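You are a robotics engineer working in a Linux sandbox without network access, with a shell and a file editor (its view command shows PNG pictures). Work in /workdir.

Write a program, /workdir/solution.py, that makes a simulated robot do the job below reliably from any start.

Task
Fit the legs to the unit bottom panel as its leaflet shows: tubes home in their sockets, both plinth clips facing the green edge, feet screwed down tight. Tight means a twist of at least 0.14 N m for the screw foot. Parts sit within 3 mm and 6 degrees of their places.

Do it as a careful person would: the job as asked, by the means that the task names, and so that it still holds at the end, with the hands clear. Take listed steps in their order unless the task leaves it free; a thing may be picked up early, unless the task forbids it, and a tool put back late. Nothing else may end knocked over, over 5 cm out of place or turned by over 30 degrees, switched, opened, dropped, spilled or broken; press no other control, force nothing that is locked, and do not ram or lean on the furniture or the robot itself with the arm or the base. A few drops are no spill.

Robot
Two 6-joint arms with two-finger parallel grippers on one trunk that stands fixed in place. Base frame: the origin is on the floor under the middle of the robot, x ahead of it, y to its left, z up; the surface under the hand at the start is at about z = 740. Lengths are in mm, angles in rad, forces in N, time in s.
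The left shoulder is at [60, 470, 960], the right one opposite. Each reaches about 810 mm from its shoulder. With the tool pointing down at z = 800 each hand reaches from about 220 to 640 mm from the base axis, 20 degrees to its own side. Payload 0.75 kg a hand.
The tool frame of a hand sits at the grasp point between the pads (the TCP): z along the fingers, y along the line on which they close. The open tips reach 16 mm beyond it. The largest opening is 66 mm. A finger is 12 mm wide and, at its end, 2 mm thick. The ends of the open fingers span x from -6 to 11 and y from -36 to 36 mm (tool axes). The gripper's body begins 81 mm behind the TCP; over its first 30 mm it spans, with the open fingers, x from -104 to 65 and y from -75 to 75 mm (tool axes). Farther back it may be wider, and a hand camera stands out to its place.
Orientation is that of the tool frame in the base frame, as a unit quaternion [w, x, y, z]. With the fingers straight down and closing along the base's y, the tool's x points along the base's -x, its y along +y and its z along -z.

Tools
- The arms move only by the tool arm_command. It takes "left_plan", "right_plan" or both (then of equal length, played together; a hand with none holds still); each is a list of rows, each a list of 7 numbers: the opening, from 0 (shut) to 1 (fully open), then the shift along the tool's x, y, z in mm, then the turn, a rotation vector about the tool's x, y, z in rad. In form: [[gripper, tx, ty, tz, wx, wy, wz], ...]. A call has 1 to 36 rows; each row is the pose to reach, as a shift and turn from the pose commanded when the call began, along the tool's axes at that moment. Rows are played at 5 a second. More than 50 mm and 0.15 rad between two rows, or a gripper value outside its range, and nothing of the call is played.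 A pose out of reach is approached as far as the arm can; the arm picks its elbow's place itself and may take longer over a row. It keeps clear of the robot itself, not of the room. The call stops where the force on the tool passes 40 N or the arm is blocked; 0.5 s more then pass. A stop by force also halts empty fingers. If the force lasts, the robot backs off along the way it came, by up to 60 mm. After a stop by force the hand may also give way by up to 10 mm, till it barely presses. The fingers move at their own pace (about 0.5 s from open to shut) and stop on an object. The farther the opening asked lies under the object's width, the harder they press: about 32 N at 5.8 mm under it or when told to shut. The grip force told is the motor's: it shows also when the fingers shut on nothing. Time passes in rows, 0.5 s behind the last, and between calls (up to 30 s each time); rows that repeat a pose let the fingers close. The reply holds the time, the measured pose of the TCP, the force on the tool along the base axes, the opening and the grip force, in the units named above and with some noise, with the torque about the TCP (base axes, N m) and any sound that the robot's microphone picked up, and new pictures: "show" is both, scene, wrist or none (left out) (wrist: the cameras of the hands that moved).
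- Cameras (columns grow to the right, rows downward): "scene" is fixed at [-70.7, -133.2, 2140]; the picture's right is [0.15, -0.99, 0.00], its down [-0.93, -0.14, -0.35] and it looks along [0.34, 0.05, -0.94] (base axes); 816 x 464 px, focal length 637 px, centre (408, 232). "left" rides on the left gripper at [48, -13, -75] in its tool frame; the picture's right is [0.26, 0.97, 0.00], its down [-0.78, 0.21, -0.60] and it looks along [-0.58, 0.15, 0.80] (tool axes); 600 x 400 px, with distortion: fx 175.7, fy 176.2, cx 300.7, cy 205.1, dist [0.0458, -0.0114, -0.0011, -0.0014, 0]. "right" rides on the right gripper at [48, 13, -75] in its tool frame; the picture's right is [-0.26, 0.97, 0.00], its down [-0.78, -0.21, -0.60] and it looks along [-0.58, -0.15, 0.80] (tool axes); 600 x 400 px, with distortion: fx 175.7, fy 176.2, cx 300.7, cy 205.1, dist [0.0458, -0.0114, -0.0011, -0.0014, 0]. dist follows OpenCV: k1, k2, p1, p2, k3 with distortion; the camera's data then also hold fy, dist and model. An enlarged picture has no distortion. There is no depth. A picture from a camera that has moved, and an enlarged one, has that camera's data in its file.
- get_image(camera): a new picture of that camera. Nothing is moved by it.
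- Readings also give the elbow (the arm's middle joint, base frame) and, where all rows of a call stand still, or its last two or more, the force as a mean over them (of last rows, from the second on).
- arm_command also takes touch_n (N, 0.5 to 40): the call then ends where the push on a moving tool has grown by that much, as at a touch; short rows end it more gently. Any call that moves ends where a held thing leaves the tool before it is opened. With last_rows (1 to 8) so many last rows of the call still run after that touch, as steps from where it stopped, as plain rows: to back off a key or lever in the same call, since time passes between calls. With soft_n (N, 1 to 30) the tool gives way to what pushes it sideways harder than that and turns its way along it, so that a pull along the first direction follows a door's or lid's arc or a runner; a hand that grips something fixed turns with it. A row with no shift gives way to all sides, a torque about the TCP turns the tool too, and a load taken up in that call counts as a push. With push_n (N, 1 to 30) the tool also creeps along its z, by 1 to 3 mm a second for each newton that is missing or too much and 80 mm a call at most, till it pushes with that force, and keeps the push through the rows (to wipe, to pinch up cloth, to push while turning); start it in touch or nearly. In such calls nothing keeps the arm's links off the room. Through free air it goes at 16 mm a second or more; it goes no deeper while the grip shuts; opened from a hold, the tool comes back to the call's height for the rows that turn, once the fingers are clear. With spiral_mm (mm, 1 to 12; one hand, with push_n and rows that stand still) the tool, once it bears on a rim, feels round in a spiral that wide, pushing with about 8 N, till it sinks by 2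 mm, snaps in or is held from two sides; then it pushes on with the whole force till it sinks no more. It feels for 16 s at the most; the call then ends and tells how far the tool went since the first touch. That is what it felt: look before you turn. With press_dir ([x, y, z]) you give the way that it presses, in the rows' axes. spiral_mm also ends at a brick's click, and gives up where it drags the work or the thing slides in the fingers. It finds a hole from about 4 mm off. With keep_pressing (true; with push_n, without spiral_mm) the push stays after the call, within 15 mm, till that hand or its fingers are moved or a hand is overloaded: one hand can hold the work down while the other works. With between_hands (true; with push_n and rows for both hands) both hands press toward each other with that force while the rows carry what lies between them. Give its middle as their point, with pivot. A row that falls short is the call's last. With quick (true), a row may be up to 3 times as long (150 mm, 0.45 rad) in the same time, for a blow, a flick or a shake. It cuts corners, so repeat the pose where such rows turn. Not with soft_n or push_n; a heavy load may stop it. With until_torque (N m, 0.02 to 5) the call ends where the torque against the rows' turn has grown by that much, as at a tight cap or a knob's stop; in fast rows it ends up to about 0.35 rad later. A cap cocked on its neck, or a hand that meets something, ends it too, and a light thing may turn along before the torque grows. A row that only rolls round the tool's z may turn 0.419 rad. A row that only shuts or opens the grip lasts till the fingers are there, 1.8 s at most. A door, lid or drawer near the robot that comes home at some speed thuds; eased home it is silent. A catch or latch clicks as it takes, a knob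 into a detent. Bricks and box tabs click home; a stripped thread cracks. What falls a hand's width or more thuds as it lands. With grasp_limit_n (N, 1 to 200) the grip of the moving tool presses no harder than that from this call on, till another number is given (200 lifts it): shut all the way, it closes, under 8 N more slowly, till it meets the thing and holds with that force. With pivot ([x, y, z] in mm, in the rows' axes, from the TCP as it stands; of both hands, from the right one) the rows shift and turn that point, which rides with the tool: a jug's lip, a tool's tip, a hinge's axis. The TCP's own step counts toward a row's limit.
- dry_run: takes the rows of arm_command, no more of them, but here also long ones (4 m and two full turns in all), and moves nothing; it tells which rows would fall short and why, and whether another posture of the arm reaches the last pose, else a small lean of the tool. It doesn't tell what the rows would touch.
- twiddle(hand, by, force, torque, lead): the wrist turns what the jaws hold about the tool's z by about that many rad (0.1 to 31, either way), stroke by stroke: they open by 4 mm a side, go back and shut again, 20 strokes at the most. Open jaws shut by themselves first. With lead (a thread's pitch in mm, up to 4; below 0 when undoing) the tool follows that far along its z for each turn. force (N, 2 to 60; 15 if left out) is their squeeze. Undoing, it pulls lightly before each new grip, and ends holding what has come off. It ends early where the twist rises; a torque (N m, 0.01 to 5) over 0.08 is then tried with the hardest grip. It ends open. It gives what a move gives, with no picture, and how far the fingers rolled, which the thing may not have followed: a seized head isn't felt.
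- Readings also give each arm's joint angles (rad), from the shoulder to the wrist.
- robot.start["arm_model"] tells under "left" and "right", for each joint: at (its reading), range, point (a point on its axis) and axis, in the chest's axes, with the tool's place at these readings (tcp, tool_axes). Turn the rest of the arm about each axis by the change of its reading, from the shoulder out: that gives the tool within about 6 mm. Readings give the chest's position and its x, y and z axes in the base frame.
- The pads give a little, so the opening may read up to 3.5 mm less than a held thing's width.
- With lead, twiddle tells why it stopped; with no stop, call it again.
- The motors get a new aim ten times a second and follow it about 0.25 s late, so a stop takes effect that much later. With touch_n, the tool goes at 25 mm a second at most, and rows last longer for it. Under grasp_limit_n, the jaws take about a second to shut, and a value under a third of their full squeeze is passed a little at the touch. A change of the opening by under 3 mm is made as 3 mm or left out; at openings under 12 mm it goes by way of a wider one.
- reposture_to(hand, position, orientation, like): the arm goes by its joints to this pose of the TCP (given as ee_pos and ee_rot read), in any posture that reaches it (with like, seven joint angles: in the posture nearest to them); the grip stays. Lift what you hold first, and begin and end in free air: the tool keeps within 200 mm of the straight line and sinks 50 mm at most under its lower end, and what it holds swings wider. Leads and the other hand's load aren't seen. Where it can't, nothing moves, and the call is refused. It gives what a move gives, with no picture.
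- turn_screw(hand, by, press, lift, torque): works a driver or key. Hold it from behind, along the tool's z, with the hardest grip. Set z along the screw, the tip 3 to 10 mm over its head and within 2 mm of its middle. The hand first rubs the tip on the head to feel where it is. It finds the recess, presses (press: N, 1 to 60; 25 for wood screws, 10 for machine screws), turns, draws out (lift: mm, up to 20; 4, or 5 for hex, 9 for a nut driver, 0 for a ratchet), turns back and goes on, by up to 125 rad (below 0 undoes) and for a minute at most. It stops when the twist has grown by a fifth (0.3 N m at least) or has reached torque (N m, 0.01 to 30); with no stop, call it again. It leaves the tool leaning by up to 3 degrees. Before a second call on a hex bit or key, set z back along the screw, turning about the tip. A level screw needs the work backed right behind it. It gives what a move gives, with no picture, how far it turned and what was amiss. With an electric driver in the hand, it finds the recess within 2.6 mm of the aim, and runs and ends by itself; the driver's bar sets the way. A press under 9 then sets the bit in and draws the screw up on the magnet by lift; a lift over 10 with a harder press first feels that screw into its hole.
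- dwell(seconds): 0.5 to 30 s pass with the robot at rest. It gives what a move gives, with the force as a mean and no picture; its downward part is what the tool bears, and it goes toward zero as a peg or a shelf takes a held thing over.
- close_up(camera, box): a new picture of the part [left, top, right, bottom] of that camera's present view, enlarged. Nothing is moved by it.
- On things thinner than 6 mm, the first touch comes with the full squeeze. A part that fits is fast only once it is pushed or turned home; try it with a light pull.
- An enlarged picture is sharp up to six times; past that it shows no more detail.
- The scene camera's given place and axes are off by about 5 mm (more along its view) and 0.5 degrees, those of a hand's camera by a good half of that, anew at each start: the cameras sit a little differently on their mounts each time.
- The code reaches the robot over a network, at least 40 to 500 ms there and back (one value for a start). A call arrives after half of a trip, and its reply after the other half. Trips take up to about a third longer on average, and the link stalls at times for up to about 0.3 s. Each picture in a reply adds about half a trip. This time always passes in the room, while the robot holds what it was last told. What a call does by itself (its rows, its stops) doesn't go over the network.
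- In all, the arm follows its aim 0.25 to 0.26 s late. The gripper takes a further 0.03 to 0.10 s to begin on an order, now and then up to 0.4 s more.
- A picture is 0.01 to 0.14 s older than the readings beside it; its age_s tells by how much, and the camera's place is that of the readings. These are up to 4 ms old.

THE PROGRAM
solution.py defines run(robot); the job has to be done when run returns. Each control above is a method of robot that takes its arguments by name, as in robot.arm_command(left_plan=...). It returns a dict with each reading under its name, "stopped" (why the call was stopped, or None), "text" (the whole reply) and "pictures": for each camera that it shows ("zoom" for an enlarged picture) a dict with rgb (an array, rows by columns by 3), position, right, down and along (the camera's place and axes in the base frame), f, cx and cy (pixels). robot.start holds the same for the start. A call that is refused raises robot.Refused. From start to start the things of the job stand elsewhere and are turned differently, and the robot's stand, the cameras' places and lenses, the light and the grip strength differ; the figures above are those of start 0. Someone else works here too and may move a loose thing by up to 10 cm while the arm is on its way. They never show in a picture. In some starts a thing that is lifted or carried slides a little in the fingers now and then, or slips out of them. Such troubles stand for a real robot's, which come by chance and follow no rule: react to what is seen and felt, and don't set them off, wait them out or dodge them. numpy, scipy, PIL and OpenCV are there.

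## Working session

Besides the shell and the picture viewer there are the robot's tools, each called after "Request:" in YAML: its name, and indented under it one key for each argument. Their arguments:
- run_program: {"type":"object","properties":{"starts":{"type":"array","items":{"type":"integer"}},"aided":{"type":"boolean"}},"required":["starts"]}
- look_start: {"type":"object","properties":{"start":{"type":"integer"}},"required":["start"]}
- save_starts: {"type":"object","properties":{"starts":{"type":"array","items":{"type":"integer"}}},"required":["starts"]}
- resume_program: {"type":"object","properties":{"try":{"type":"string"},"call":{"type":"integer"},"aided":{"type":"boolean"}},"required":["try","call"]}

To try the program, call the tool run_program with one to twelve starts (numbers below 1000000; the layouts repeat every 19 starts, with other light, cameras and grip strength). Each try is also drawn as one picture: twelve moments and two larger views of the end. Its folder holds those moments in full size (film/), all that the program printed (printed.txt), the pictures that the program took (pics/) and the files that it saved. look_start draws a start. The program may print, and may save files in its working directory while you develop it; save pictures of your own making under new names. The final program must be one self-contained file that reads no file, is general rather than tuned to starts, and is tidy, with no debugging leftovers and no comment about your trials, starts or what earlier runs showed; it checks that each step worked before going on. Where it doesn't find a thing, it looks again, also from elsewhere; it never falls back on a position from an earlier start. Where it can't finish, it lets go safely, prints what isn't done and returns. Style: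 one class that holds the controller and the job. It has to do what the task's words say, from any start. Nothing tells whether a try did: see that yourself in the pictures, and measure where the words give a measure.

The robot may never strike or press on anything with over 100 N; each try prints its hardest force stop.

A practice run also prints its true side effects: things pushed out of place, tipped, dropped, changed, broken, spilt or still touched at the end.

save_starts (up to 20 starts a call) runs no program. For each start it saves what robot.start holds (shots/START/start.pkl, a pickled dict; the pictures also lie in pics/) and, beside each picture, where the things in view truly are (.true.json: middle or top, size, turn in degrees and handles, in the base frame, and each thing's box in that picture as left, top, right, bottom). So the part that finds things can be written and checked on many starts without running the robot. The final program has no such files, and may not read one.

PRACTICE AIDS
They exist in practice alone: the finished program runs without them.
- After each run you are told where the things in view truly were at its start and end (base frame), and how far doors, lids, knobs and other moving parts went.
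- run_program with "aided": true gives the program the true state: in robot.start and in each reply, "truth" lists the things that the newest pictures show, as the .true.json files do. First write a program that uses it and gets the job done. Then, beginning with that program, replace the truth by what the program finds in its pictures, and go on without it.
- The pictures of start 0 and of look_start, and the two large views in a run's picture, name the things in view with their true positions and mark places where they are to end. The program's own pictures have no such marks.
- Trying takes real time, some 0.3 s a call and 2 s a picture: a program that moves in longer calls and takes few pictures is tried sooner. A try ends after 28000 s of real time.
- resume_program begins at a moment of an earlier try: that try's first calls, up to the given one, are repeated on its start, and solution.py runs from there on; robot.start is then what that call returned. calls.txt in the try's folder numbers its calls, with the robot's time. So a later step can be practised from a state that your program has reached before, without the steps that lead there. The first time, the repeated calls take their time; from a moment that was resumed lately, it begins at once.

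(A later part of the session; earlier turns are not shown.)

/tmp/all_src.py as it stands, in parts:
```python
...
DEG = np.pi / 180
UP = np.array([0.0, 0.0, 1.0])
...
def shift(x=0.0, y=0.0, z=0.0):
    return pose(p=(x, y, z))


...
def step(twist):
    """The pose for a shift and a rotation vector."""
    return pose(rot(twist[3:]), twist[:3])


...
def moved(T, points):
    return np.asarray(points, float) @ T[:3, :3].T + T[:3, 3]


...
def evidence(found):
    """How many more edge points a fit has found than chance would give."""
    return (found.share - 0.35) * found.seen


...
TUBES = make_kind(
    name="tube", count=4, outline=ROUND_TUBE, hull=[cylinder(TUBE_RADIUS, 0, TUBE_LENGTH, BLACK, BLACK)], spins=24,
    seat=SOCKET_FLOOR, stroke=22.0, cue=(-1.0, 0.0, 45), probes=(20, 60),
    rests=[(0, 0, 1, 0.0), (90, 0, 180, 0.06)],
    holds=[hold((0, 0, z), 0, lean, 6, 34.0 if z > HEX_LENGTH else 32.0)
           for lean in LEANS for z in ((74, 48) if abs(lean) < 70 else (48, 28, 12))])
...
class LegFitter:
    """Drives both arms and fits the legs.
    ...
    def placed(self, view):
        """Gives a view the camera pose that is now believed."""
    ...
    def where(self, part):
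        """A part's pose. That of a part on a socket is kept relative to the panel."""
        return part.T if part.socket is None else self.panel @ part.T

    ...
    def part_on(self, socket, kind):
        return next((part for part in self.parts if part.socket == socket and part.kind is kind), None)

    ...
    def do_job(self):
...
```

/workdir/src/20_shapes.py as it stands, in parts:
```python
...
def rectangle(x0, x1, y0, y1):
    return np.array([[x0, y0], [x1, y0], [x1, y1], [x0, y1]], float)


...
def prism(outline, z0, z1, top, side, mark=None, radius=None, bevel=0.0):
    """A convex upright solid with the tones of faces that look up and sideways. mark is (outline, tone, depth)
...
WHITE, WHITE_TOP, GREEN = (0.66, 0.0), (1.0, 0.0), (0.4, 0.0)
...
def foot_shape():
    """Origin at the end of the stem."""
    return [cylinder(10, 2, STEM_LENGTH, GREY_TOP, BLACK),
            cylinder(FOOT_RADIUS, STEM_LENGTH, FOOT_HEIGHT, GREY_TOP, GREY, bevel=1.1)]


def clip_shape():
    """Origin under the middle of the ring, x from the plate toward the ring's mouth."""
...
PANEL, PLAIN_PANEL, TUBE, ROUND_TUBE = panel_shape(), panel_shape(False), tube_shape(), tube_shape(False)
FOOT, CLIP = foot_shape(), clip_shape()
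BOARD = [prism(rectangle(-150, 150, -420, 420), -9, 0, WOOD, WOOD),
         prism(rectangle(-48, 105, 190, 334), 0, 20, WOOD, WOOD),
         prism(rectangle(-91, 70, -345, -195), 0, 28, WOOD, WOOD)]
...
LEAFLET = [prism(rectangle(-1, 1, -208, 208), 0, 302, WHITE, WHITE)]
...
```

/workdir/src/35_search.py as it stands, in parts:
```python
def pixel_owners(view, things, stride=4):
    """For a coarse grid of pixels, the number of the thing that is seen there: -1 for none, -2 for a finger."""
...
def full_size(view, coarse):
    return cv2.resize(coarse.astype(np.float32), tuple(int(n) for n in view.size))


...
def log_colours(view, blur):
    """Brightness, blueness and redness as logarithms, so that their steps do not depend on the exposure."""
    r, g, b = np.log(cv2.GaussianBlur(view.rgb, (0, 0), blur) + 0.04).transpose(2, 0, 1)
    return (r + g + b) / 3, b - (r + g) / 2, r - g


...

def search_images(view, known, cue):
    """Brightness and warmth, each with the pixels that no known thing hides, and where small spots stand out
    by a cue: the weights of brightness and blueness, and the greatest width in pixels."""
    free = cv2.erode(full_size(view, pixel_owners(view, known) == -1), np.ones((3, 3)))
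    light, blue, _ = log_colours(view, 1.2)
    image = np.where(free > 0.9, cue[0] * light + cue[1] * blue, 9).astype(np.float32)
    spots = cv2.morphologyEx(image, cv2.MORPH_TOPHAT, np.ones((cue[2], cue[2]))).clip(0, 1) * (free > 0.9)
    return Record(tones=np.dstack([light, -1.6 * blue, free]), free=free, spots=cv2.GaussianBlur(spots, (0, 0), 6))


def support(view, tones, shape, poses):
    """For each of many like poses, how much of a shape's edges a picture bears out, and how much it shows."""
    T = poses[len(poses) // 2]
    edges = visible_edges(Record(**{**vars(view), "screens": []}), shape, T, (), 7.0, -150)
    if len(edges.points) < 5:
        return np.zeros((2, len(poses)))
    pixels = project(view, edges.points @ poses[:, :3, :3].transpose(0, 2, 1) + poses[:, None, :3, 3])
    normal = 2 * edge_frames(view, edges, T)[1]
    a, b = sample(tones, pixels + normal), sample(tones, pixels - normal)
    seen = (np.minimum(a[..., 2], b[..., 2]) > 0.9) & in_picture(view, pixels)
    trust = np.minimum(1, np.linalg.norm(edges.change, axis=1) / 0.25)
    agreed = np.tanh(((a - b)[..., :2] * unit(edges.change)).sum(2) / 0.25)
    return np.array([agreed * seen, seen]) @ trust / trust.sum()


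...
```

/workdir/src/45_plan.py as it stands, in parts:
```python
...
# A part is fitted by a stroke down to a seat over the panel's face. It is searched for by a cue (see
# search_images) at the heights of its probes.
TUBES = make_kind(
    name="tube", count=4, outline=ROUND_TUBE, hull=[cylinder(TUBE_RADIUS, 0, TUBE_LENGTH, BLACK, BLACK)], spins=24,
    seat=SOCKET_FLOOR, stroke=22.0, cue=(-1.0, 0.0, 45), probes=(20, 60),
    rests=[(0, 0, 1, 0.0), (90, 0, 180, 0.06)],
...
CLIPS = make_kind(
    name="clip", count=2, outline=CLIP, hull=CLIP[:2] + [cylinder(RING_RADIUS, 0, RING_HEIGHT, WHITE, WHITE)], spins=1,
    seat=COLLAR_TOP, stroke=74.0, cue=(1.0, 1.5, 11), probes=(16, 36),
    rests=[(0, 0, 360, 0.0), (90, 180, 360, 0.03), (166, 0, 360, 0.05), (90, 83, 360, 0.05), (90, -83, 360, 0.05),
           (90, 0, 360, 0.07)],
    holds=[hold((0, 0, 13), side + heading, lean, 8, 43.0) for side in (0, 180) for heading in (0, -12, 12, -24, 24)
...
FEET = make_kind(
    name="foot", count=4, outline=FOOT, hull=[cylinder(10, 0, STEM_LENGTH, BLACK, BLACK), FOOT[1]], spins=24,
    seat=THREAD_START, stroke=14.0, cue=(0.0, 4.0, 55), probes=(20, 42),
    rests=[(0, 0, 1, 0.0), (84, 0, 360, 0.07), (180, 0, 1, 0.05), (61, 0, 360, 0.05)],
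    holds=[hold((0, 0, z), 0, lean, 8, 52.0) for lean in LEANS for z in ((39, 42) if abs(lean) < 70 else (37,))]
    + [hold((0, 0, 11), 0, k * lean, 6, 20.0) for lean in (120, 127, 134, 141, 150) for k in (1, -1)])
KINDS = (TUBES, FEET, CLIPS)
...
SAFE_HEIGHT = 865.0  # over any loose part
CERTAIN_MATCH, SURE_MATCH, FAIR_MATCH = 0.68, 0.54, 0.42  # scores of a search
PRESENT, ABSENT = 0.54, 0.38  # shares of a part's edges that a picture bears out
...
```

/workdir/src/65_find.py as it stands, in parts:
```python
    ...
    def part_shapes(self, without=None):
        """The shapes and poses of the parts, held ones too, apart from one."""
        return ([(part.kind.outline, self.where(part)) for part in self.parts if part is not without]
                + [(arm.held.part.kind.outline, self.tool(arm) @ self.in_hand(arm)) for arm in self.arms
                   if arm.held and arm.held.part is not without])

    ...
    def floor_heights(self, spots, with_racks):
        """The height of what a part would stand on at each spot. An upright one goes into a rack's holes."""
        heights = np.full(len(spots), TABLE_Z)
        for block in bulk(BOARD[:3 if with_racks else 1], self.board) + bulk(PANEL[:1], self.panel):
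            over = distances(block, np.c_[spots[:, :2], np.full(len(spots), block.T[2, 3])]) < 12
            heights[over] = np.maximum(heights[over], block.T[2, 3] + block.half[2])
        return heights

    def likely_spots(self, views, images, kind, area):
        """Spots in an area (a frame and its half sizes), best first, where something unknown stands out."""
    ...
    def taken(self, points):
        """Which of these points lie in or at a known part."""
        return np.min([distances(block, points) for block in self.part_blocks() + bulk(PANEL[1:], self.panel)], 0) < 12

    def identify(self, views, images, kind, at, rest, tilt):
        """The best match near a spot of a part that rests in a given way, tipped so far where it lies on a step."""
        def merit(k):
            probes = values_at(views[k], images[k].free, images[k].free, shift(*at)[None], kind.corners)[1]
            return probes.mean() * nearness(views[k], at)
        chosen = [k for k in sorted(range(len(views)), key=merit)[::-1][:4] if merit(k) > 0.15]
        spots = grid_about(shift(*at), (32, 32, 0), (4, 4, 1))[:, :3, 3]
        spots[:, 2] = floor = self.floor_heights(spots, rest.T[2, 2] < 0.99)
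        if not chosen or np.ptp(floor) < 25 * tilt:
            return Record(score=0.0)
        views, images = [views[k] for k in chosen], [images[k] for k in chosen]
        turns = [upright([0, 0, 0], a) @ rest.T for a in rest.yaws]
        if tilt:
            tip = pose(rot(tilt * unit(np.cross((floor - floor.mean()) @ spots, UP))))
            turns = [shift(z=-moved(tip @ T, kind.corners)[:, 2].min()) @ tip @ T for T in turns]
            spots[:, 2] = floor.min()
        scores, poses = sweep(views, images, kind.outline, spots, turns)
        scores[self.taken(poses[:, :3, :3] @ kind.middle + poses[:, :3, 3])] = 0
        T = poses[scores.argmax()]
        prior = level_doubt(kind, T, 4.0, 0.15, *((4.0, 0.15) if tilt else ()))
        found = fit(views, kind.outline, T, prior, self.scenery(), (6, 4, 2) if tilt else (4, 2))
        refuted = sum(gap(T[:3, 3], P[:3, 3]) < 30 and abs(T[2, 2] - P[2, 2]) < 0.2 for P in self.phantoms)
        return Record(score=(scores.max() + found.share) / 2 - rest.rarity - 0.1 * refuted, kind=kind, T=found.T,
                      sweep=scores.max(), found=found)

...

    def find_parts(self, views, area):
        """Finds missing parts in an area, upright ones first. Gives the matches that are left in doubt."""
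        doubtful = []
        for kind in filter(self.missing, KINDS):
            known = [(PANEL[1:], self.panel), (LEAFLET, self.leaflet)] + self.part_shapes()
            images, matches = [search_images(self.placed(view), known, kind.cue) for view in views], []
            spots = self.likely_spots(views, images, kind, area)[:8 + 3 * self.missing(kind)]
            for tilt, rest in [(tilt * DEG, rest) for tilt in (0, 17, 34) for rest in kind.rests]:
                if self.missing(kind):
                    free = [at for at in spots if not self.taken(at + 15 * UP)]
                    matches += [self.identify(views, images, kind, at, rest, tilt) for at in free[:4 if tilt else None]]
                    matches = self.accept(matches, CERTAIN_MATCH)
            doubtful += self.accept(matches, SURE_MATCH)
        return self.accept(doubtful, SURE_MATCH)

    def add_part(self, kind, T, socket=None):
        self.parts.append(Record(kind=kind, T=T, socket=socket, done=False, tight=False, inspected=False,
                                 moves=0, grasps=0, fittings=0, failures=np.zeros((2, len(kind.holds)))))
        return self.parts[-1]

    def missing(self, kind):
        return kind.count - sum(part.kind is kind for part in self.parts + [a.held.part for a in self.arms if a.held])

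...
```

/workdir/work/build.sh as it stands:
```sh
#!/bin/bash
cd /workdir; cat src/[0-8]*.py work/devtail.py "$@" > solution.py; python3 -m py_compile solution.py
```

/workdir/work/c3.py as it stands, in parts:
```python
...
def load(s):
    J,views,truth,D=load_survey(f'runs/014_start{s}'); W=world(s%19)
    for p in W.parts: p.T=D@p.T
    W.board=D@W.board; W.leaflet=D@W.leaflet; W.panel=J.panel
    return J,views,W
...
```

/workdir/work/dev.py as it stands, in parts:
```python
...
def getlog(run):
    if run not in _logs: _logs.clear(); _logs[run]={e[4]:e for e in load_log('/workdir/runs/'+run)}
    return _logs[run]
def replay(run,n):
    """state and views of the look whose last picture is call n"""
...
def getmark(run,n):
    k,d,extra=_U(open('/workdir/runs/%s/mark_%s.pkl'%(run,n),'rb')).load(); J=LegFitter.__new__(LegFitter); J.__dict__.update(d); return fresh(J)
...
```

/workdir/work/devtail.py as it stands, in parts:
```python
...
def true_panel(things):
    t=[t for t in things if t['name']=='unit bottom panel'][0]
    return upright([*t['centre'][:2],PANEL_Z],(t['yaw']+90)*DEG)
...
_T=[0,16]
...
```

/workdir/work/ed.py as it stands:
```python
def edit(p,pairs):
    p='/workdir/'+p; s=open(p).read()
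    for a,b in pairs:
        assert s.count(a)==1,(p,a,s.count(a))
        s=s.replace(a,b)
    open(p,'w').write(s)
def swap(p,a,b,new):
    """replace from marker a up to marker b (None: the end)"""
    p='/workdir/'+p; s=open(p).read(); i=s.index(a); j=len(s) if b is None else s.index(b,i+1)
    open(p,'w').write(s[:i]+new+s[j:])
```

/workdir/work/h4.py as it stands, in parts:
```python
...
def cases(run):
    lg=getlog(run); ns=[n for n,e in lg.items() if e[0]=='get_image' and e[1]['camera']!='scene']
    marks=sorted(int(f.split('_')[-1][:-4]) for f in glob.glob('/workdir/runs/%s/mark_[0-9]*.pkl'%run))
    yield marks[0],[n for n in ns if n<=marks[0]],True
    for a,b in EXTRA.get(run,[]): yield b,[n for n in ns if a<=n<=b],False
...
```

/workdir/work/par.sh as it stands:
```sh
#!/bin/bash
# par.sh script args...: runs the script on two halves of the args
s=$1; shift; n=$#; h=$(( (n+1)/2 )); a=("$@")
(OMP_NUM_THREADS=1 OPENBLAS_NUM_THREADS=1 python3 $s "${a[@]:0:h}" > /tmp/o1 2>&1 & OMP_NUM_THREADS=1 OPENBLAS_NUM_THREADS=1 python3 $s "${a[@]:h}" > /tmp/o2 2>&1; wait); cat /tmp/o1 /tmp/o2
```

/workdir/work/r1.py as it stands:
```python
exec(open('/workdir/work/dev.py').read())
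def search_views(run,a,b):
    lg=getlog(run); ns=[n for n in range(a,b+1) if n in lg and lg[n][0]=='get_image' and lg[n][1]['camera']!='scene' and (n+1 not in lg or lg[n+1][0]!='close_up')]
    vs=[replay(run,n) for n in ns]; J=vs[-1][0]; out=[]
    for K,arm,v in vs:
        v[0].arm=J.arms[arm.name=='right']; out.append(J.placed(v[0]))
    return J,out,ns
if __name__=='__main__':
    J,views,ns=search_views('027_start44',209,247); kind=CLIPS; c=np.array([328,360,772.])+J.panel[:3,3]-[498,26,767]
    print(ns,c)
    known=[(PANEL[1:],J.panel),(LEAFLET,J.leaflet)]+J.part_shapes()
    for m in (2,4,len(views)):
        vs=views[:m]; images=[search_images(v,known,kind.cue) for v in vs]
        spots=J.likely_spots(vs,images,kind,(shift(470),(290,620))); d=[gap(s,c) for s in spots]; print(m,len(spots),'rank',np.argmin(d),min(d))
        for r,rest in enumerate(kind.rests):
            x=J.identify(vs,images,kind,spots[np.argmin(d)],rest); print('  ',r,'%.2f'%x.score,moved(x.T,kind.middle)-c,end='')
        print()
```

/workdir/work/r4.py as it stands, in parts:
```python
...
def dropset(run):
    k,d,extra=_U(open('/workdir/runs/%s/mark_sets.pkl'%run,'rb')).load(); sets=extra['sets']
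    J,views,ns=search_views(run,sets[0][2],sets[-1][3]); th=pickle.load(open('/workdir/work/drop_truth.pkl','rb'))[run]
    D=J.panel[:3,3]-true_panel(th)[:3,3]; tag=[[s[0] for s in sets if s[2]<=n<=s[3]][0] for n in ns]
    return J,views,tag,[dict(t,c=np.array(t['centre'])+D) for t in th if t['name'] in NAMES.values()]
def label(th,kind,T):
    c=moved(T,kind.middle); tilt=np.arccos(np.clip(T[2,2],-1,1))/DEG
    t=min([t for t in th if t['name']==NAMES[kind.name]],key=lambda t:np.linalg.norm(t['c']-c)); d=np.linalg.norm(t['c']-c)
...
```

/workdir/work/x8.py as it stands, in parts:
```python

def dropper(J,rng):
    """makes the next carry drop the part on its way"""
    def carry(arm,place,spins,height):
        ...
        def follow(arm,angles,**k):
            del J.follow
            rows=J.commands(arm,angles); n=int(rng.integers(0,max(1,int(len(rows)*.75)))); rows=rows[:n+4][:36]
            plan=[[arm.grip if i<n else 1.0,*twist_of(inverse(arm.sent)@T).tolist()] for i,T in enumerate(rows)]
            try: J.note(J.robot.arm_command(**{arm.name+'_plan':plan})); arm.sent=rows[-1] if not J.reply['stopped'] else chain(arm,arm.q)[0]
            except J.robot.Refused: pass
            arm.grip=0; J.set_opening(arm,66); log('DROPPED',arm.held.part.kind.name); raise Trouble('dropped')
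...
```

```bash
cd /workdir && cat > /tmp/e.py <<'E'
exec(open('/workdir/work/ed.py').read())
edit('src/20_shapes.py',[('rectangle(-48, 105, 190, 334), 0, 20,','rectangle(-48, 105, 190, 334), 0, 16,'),
('FOOT, CLIP = foot_shape(), clip_shape()\n','FOOT, CLIP = foot_shape(), clip_shape()\nPANEL_FACE = [prism(rectangle(-108, 116, -141, 141), -1, 0, WHITE_TOP, WHITE)]\n')])
swap('src/35_search.py','def search_images(','def support(','''def search_images(view, known, panel, cue):
    """Brightness and warmth, each with the pixels that no known thing hides, and where small spots stand out
    by a cue: the weights of brightness and blueness, and the greatest width in pixels. On the panel's white face,
    dark spots count too."""
    free = cv2.erode(full_size(view, pixel_owners(view, known) == -1), np.ones((3, 3)))
    light, blue, _ = log_colours(view, 1.2)

    def standing_out(lightness, blueness, width):
        image = np.where(free > 0.9, lightness * light + blueness * blue, 9).astype(np.float32)
        return cv2.morphologyEx(image, cv2.MORPH_TOPHAT, np.ones((width, width))).clip(0, 1) * (free > 0.9)
    on_face = full_size(view, pixel_owners(view, [(PANEL_FACE, panel)]) == 0)
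    spots = np.maximum(standing_out(*cue), standing_out(-1.0, 0.0, 45) * on_face)
    return Record(tones=np.dstack([light, -1.6 * blue, free]), free=free, spots=cv2.GaussianBlur(spots, (0, 0), 6))


''')
edit('src/65_find.py',[('self.floor_heights(spots, rest.T[2, 2] < 0.99)','self.floor_heights(spots, kind is CLIPS or rest is not kind.rests[0])'),
('''        refuted = sum(''','''        if moved(found.T, kind.corners)[:, 2].min() < floor.min() - 7:
            return Record(score=0.0)
        share = 0.35 + evidence(found) / (found.seen + 40)
        refuted = sum('''),
('''score=(scores.max() + found.share) / 2 - rest.rarity - 0.1 * refuted, kind=kind, T=found.T,
                      sweep=scores.max(), found=found)''','''score=0.25 * scores.max() + 0.75 * share - rest.rarity - 0.1 * refuted, kind=kind, T=found.T)'''),
('An upright one goes into a rack\'s holes.','An upright tube or foot goes into a rack.')])
swap('src/65_find.py','    def find_parts(','    def add_part(','''    def find_kind(self, views, kind, area):
        """Finds the missing parts of a kind: upright ones first, then fallen ones, then, at the likeliest spots,
        those that lie on a step. Gives the matches that are left in doubt."""
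        known = [(PANEL[1:], self.panel), (LEAFLET, self.leaflet)] + self.part_shapes()
        images, matches = [search_images(self.placed(view), known, self.panel, kind.cue) for view in views], []
        spots = self.likely_spots(views, images, kind, area)[:kind.candidates + 3 * self.missing(kind)]
        best = np.zeros(len(spots))
        for tilt in (0, 17 * DEG, 34 * DEG):
            free = [k for k, at in enumerate(spots) if not self.taken(at + 15 * UP)]
            tried = {*free[:3], *sorted(free, key=lambda k: -best[k])[:3]} if tilt else free
            for rest in kind.rests:
                for k in tried:
                    if self.missing(kind) and not self.taken(spots[k] + 15 * UP):
                        matches.append(self.identify(views, images, kind, spots[k], rest, tilt))
                        best[k] = max(best[k], matches[-1].score)
                matches = self.accept(matches, CERTAIN_MATCH)
        return self.accept(matches, SURE_MATCH)

    def find_parts(self, views, area):
        """Finds missing parts in an area. Gives the matches that are left in doubt."""
        return self.accept([match for kind in filter(self.missing, KINDS)
                            for match in self.find_kind(views, kind, area)], SURE_MATCH)

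''')
edit('src/45_plan.py',[('0.68, 0.54, 0.42  #','0.74, 0.58, 0.46  #'),
('probes=(20, 60),','probes=(20, 60), candidates=15,'),('probes=(16, 36),','probes=(16, 36), candidates=7,'),('probes=(20, 42),','probes=(20, 42), candidates=13,'),
('at the heights of its probes.','at the heights of its probes, and matched at so many candidate spots.')])
E
python3 /tmp/e.py; cat > work/r7.py <<'E'
exec(open('/workdir/work/r4.py').read().rsplit("if __name__",1)[0])
def hooked(J):
    S={}; acc=J.accept
    def accept(ms,least):
        for m in ms:
            if m.score: S[id(m.T)]=m.score
        return acc(ms,least)
    J.accept=accept; return S
for s in sys.argv[1:]:
    t0=time.time(); J,views,tag,th=dropset('028_start'+s); n=len(J.parts); S=hooked(J); left=[]
    for kind in filter(J.missing,KINDS):
        left+=J.find_kind([v for v,t in zip(views,tag) if t in (kind.name,'right' if kind is FEET else 'left')],kind,(shift(470),(290,620)))[:2]
    f=lambda p,sc:'%s%d:%.2f'%(p.kind.name[0],label(th,p.kind,p.T)[2][3],sc)+('' if label(th,p.kind,p.T)[0]<7 else '(d%d)'%label(th,p.kind,p.T)[0])
    print(s,'%.0fs'%(time.time()-t0),*[f(p,S[id(p.T)]) for p in J.parts[n:]],'| missing',[J.missing(k) for k in KINDS],*[f(m,m.score) for m in left],flush=True)
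E
time timeout 570 work/par.sh work/r7.py 0 3 4 6 10 11 14 15 16 18; cat work/h6.py | cut -c1-220
```

```text
0 44s t90:0.80 f0:0.75 f0:0.72 c0:0.82 c0:0.81 | missing [0, 0, 0]
3 39s t95:0.74 f0:0.68 c0:0.84 c0:0.81 | missing [0, 1, 0]
4 90s t0:0.84 f61:0.74 f0:0.69 c0:0.83 c90:0.64 | missing [0, 0, 0]
6 104s t90:0.73 f61:0.78 f0:0.71 c0:0.79 | missing [0, 0, 1] c0:0.54(d229) c39:0.52(d7)
10 45s t101:0.68 f0:0.74 f61:0.73 c0:0.79 c0:0.76 | missing [0, 0, 0]
11 46s t90:0.77 f61:0.76 f61:0.67 c0:0.83 c0:0.82 | missing [0, 0, 0]
14 138s t90:0.69 f61:0.74 f180:0.64 c175:0.73 c151:0.70 | missing [0, 0, 0]
15 46s t0:0.88 f0:0.72 f61:0.68 c0:0.87 c0:0.81 | missing [0, 0, 0]
16 40s t0:0.88 f0:0.70 f78:0.62 c0:0.86 c0:0.84 | missing [0, 0, 0]
18 50s t90:0.70 f148:0.59(d17) c0:0.81 c0:0.75 | missing [0, 1, 0]
# survey benchmark with find_parts
exec(open('/workdir/work/h4.py').read().split("run=sys.argv")[0])
run=sys.argv[1]
for m,ns,first in cases(run):
    if first:
        J=getmark(run,m); J.parts=[]; views=[]
        for n in ns:
            K,arm,v=replay(run,n); v[0].arm=J.arms[arm.name=='right']; views.append(J.placed(v[0]))
    else:
        J=replay(run,ns[-1])[0]; views=[]
        for n in ns:
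            K,arm,v=replay(run,n); K.sight_panel(v); v[0].arm=J.arms[arm.name=='right']; views.append(v[0])
    J.phantoms=[]; lg=getlog(run); truth=[t for n in ns for t in lg[n][2].get('truth') or []]
    D=J.panel[:3,3]-true_panel(truth[::-1])[:3,3]; out=[]
    def tr(J,mt,tag=''):
        c=moved(mt.T,mt.kind.middle)-D; t=min([t for t in truth if t['name']==NAMES[mt.kind.name]],key=lambda t:gap(t['centre'],c))
        ok=gap(t['centre'],c)<9 and abs(np.arccos(np.clip(mt.T[2,2],-1,1))/DEG-t['tilt'])<20
        out.append(tag+mt.kind.name[0]+'%d'%(mt.score*100)+('' if ok else '!(%d,%d,%.1f)'%(*c[:2],mt.T[2,2])))
    LegFitter.trace=tr; t0=time.process_time()
    for mt in J.find_parts(views,(J.board@shift(70),(240,480)) if first else (shift(470),(290,620)))[:3]: tr(J,mt,'?')
    print(run[4:],m,'%ds'%(time.process_time()-t0),[J.missing(k) for k in KINDS],*out,flush=True)
real	5m22.723s
user	10m37.038s
sys	0m0.987s
```

```bash
cd /workdir && cat > work/r8.py <<'E'
exec(open('/workdir/work/r7.py').read().split("for s in sys.argv")[0])
for run in sys.argv[1:]:
    t0=time.time(); lg=getlog(run); m=min(int(f.split('mark_')[1][:-4]) for f in glob.glob('runs/%s/mark_[0-9]*.pkl'%run)); J=getmark(run,m)
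    ns=[n for n in range(6,m+1) if lg[n][0]=='get_image' and lg[n][1]['camera']!='scene'][:8]; views=[]
    for n in ns:
        K,arm,v=replay(run,n); v[0].arm=J.arms[arm.name=='right']; views.append(J.placed(v[0]))
    truth=[t for n in ns for t in lg[n][2]['truth']]; D=J.panel[:3,3]-true_panel(truth)[:3,3]
    th=[dict(t,c=np.array(t['centre'])+D) for t in truth if t['name'] in NAMES.values()]
    J.parts=[]; J.phantoms=[]; S=hooked(J); left=J.find_parts(views,(J.board@shift(70),(240,480)))[:2]
    f=lambda p,sc:'%s%d'%(p.kind.name[0],100*sc)+('' if label(th,p.kind,p.T)[0]<8 and label(th,p.kind,p.T)[1]<15 else '(d%d t%d)'%label(th,p.kind,p.T)[:2])
    print(run[9:],'%.0fs'%(time.time()-t0),*[f(p,S[id(p.T)]) for p in J.parts],'|',*[J.missing(k) for k in KINDS],*[f(m,m.score) for m in left],flush=True)
E
time timeout 575 work/par.sh work/r8.py $(cd runs; ls -d 027_* 023_start{1,2,4,5,7} 022_start{3,8,12} 2>/dev/null)
```

```text
real	9m35.008s
user	0m0.007s
sys	0m0.003s
```

```bash
cd /workdir && cat /tmp/o1 /tmp/o2; pgrep -f r8.py
```

```text
12 36s t86 t82 t72 t72 f80 f76 f72 c80 c76 | 0 1 0 f55 f55
3 31s t84 t82 t80 t74 f74 f70 f65 c78 c78 | 0 1 0 f51
8 36s t85 t83 t78 t78 f74 f71(d14 t55) f69 f58 c80 c80 | 0 0 0
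1 41s t84 t80 t78 t81 f70 f68 f67 c79 c77 | 0 1 0 f54 f54
2 27s t85 t85 t80 t78 f81 f74 c76 c76 | 0 2 0 f51 f49
4 59s t82 t78 t76 t76 f79 f73 f70 f67 c76 c67 | 0 0 0
5 48s t81 t75 t70 t69 f73 f72 f64 f58 c78 c77 | 0 0 0
7 78s t84 t79 t73 t71 f80 f75 f70 f59 c74 c72 | 0 0 0
44 54s t84 t83 t74 t67 f70 f66 f64 f60 c82 c80 | 0 0 0
45 56s t83 t80 t77 t70 f80 f79 f71 c76 c74 | 0 1 0 f55 f55
47 98s t84 t80 t76 t73 f79 f77 f67 f64 c80 c66 | 0 0 0
48 103s t82 t81 t80 t74 f72 f67 f64 f58 c75 c73 | 0 0 0
49 38s t86 t80 t75 t74 f82 f76 f66 f60 c78 c77 | 0 0 0
51 111s t85 t83 t79 t77 f73 f71 f67 f64 c81 c63 | 0 0 0
52 142s t78 t76 t68 t63 f77 f68 f67 f63 c72 c64 | 0 0 0
53 37s t84 t84 t83 t82 f82 f78 f73 f60 c77 c75 | 0 0 0
54 34s t79 t79 t79 t76 f74 f69 f62 c84 c76 | 0 1 0 f51
```

```bash
cd /workdir && cat > work/r9.py <<'E'
exec(open('/workdir/work/r4.py').read().rsplit("if __name__",1)[0])
KK=dict(tube=TUBES,clip=CLIPS,foot=FEET); C=[dict(c,run=f) for f in glob.glob('/tmp/cand_*.pkl') for c in pickle.load(open(f,'rb'))]
for k in (40,20):
  s=lambda c:.25*c['sweep']+.75*(.35+(c['share']-.35)*c['seen']/(c['seen']+k))-KK[c['kind']].rests[c['rest']].rarity
  for name,sel in (('upright',lambda c:c['rest']==0 and c['tilt']==0),('level',lambda c:c['rest']>0 and c['tilt']==0),('tipped',lambda c:c['tilt']>0)):
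    W=sorted([c for c in C if sel(c) and (c['label'][0]>10 or c['label'][1]>20)],key=lambda c:-s(c))[:7]
    print(k,name,*['%s%d:%.2f(d%d,%d)'%(c['kind'][0],c['rest'],s(c),c['label'][0],c['label'][2][3]) for c in W])
lg=getlog('022_start8'); print([(t['centre'],t['tilt']) for t in lg[0][2]['truth'] if 'foot' in t['name']])
E
python3 work/r9.py
```

```text
40 upright c0:0.58(d12,0) c0:0.57(d14,0) c0:0.57(d14,0) c0:0.57(d14,0) c0:0.57(d14,0) c0:0.56(d18,0) c0:0.56(d18,0)
40 level c2:0.65(d11,0) c2:0.65(d10,0) c2:0.64(d10,0) c2:0.64(d11,0) c2:0.63(d5,0) c2:0.62(d5,0) c2:0.62(d5,0)
40 tipped f0:0.73(d28,148) f0:0.69(d27,148) c0:0.69(d13,175) c0:0.68(d13,175) c2:0.67(d13,0) c2:0.67(d12,0) c2:0.67(d12,0)
20 upright c0:0.59(d12,0) c0:0.58(d18,0) c0:0.58(d18,0) c0:0.58(d14,0) c0:0.58(d14,0) c0:0.58(d14,0) c0:0.57(d18,0)
20 level c2:0.66(d11,0) c2:0.66(d10,0) c2:0.65(d10,0) c2:0.65(d11,0) c2:0.64(d5,0) c2:0.63(d5,0) c2:0.63(d5,0)
20 tipped f0:0.75(d28,148) f0:0.70(d27,148) c0:0.69(d13,175) c0:0.69(d13,175) c2:0.68(d13,0) c2:0.68(d12,0) c2:0.68(d12,0)
[([549.0, -225.0, 771.0], 0), ([436.0, -372.0, 771.0], 0), ([534.0, -341.0, 771.0], 0), ([299.0, -330.0, 771.0], 0)]
```

```bash
cd /workdir && cat > /tmp/e.py <<'E'
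exec(open('/workdir/work/ed.py').read())
edit('src/65_find.py',[('(found.seen + 40)','(found.seen + 20)'),
('''        return Record(score=0.25 * scores.max() + 0.75 * share - rest.rarity - 0.1 * refuted, kind=kind, T=found.T)''',
'''        rarity = rest.rarity + 0.03 * bool(tilt) + 0.1 * refuted
        return Record(score=0.25 * scores.max() + 0.75 * share - rarity, kind=kind, T=found.T)'''),
('''                matches = self.accept(matches, CERTAIN_MATCH)
''','''                matches = self.accept(matches, CERTAIN_MATCH if tilt or rest is not kind.rests[0] else UPRIGHT_MATCH)
''')])
edit('src/45_plan.py',[('CERTAIN_MATCH, SURE_MATCH, FAIR_MATCH = 0.74, 0.58, 0.46','CERTAIN_MATCH, UPRIGHT_MATCH, SURE_MATCH, FAIR_MATCH = 0.74, 0.62, 0.57, 0.45')])
E
python3 /tmp/e.py; time timeout 575 work/par.sh work/r8.py $(cd runs; ls -d 027_* 023_start{1,2,4,5,7} 022_start{3,8,12} 2>/dev/null)
```

```text
12 38s t88 t86 t74 t74 f82 f78 f78 c82 c79 | 0 1 0 f56 f56
3 27s t87 t86 t83 t79 f78 f71 f67 f58 c80 c80 | 0 0 0
8 29s t87 t87 t83 t80 f76 f73 f71 f61 c82 c81 | 0 0 0
1 41s t88 t85 t81 t83 f71 f71 f69 c81 c80 | 0 1 0 f54 f54
2 38s t87 t87 t82 t82 f83 f77 c78 c77 | 0 2 0 f55 f54
4 11s t86 t80 t78 t78 f82 f76 f75 f69 c78 c68 | 0 0 0
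5 41s t83 t79 t73 t71 f77 f75 f70 f59 c79 c79 | 0 0 0
7 37s t86 t83 t75 t72 f82 f78 f74 f60 c75 c75 | 0 0 0
44 11s t86 t85 t79 t70 f71 f67 f66 f62 c83 c81 | 0 0 0
45 38s t85 t84 t79 t71 f82 f82 f74 c77 c77 | 0 1 0 f56 f56
47 22s t88 t84 t79 t74 f80 f79 f69 f65 c82 c69 | 0 0 0
48 39s t85 t84 t84 t77 f74 f69 f65 f59 c78 c74 | 0 0 0
49 14s t88 t84 t80 t78 f83 f79 f68 f62 c80 c79 | 0 0 0
51 82s t88 t87 t82 t82 f75 f73 f69 f67 c83 c63 | 0 0 0
52 16s t81 t78 t70 t66 f79 f69 f69 f64 c73 c66 | 0 0 0
53 38s t88 t88 t85 t83 f83 f79 f75 f61 c79 c78 | 0 0 0
54 33s t83 t83 t82 t81 f76 f71 f62 c86 c78 | 0 1 0 f54 f45(d18 t61)
55 31s t86 t84 t81 t74 f77 f75 f71 f58 c76 c74 | 0 0 0
56 11s t87 t87 t86 t85 f83 f82 f81 f74 c77 c76 | 0 0 0
57 35s t86 t85 t80 t79 f76 f69 f68 f60 c80 c77 | 0 0 0
real	5m23.069s
user	10m25.989s
sys	0m2.087s
```

```bash
cd /workdir && sed -i 's/n=int(rng.integers(0,max(1,int(len(rows)\*.75))))/n=int(rng.integers(int(len(rows)*.25),max(2,int(len(rows)*.9))))/' work/x8.py && cat > work/x10.py <<'E'

def experiment(rb):
    J=LegFitter(rb); rb.job=J; rng=np.random.default_rng(int(abs(rb.start['left_ee_pos'][0])*1000)); _T[1]=40
    def tighten(s): J.part_on(s,FEET).tight=True
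    J.tighten=tighten; count={}; when=dict(tube=[int(rng.integers(1,6))],clip=[1,3],foot=[int(rng.integers(1,3)),4])
    def pick(m):
        LegFitter.pick(J,m); k=m.part.kind.name; count[k]=count.get(k,0)+1
        if count[k] in when[k]: dropper(J,rng)
    J.pick=pick; J.do_job()
E
work/build.sh work/x8.py work/x10.py; rm -rf snap/src; cp -r src snap/src; df -h /workdir | tail -1
```

```text
/dev/vda        252G   13G   69G  16% /
```

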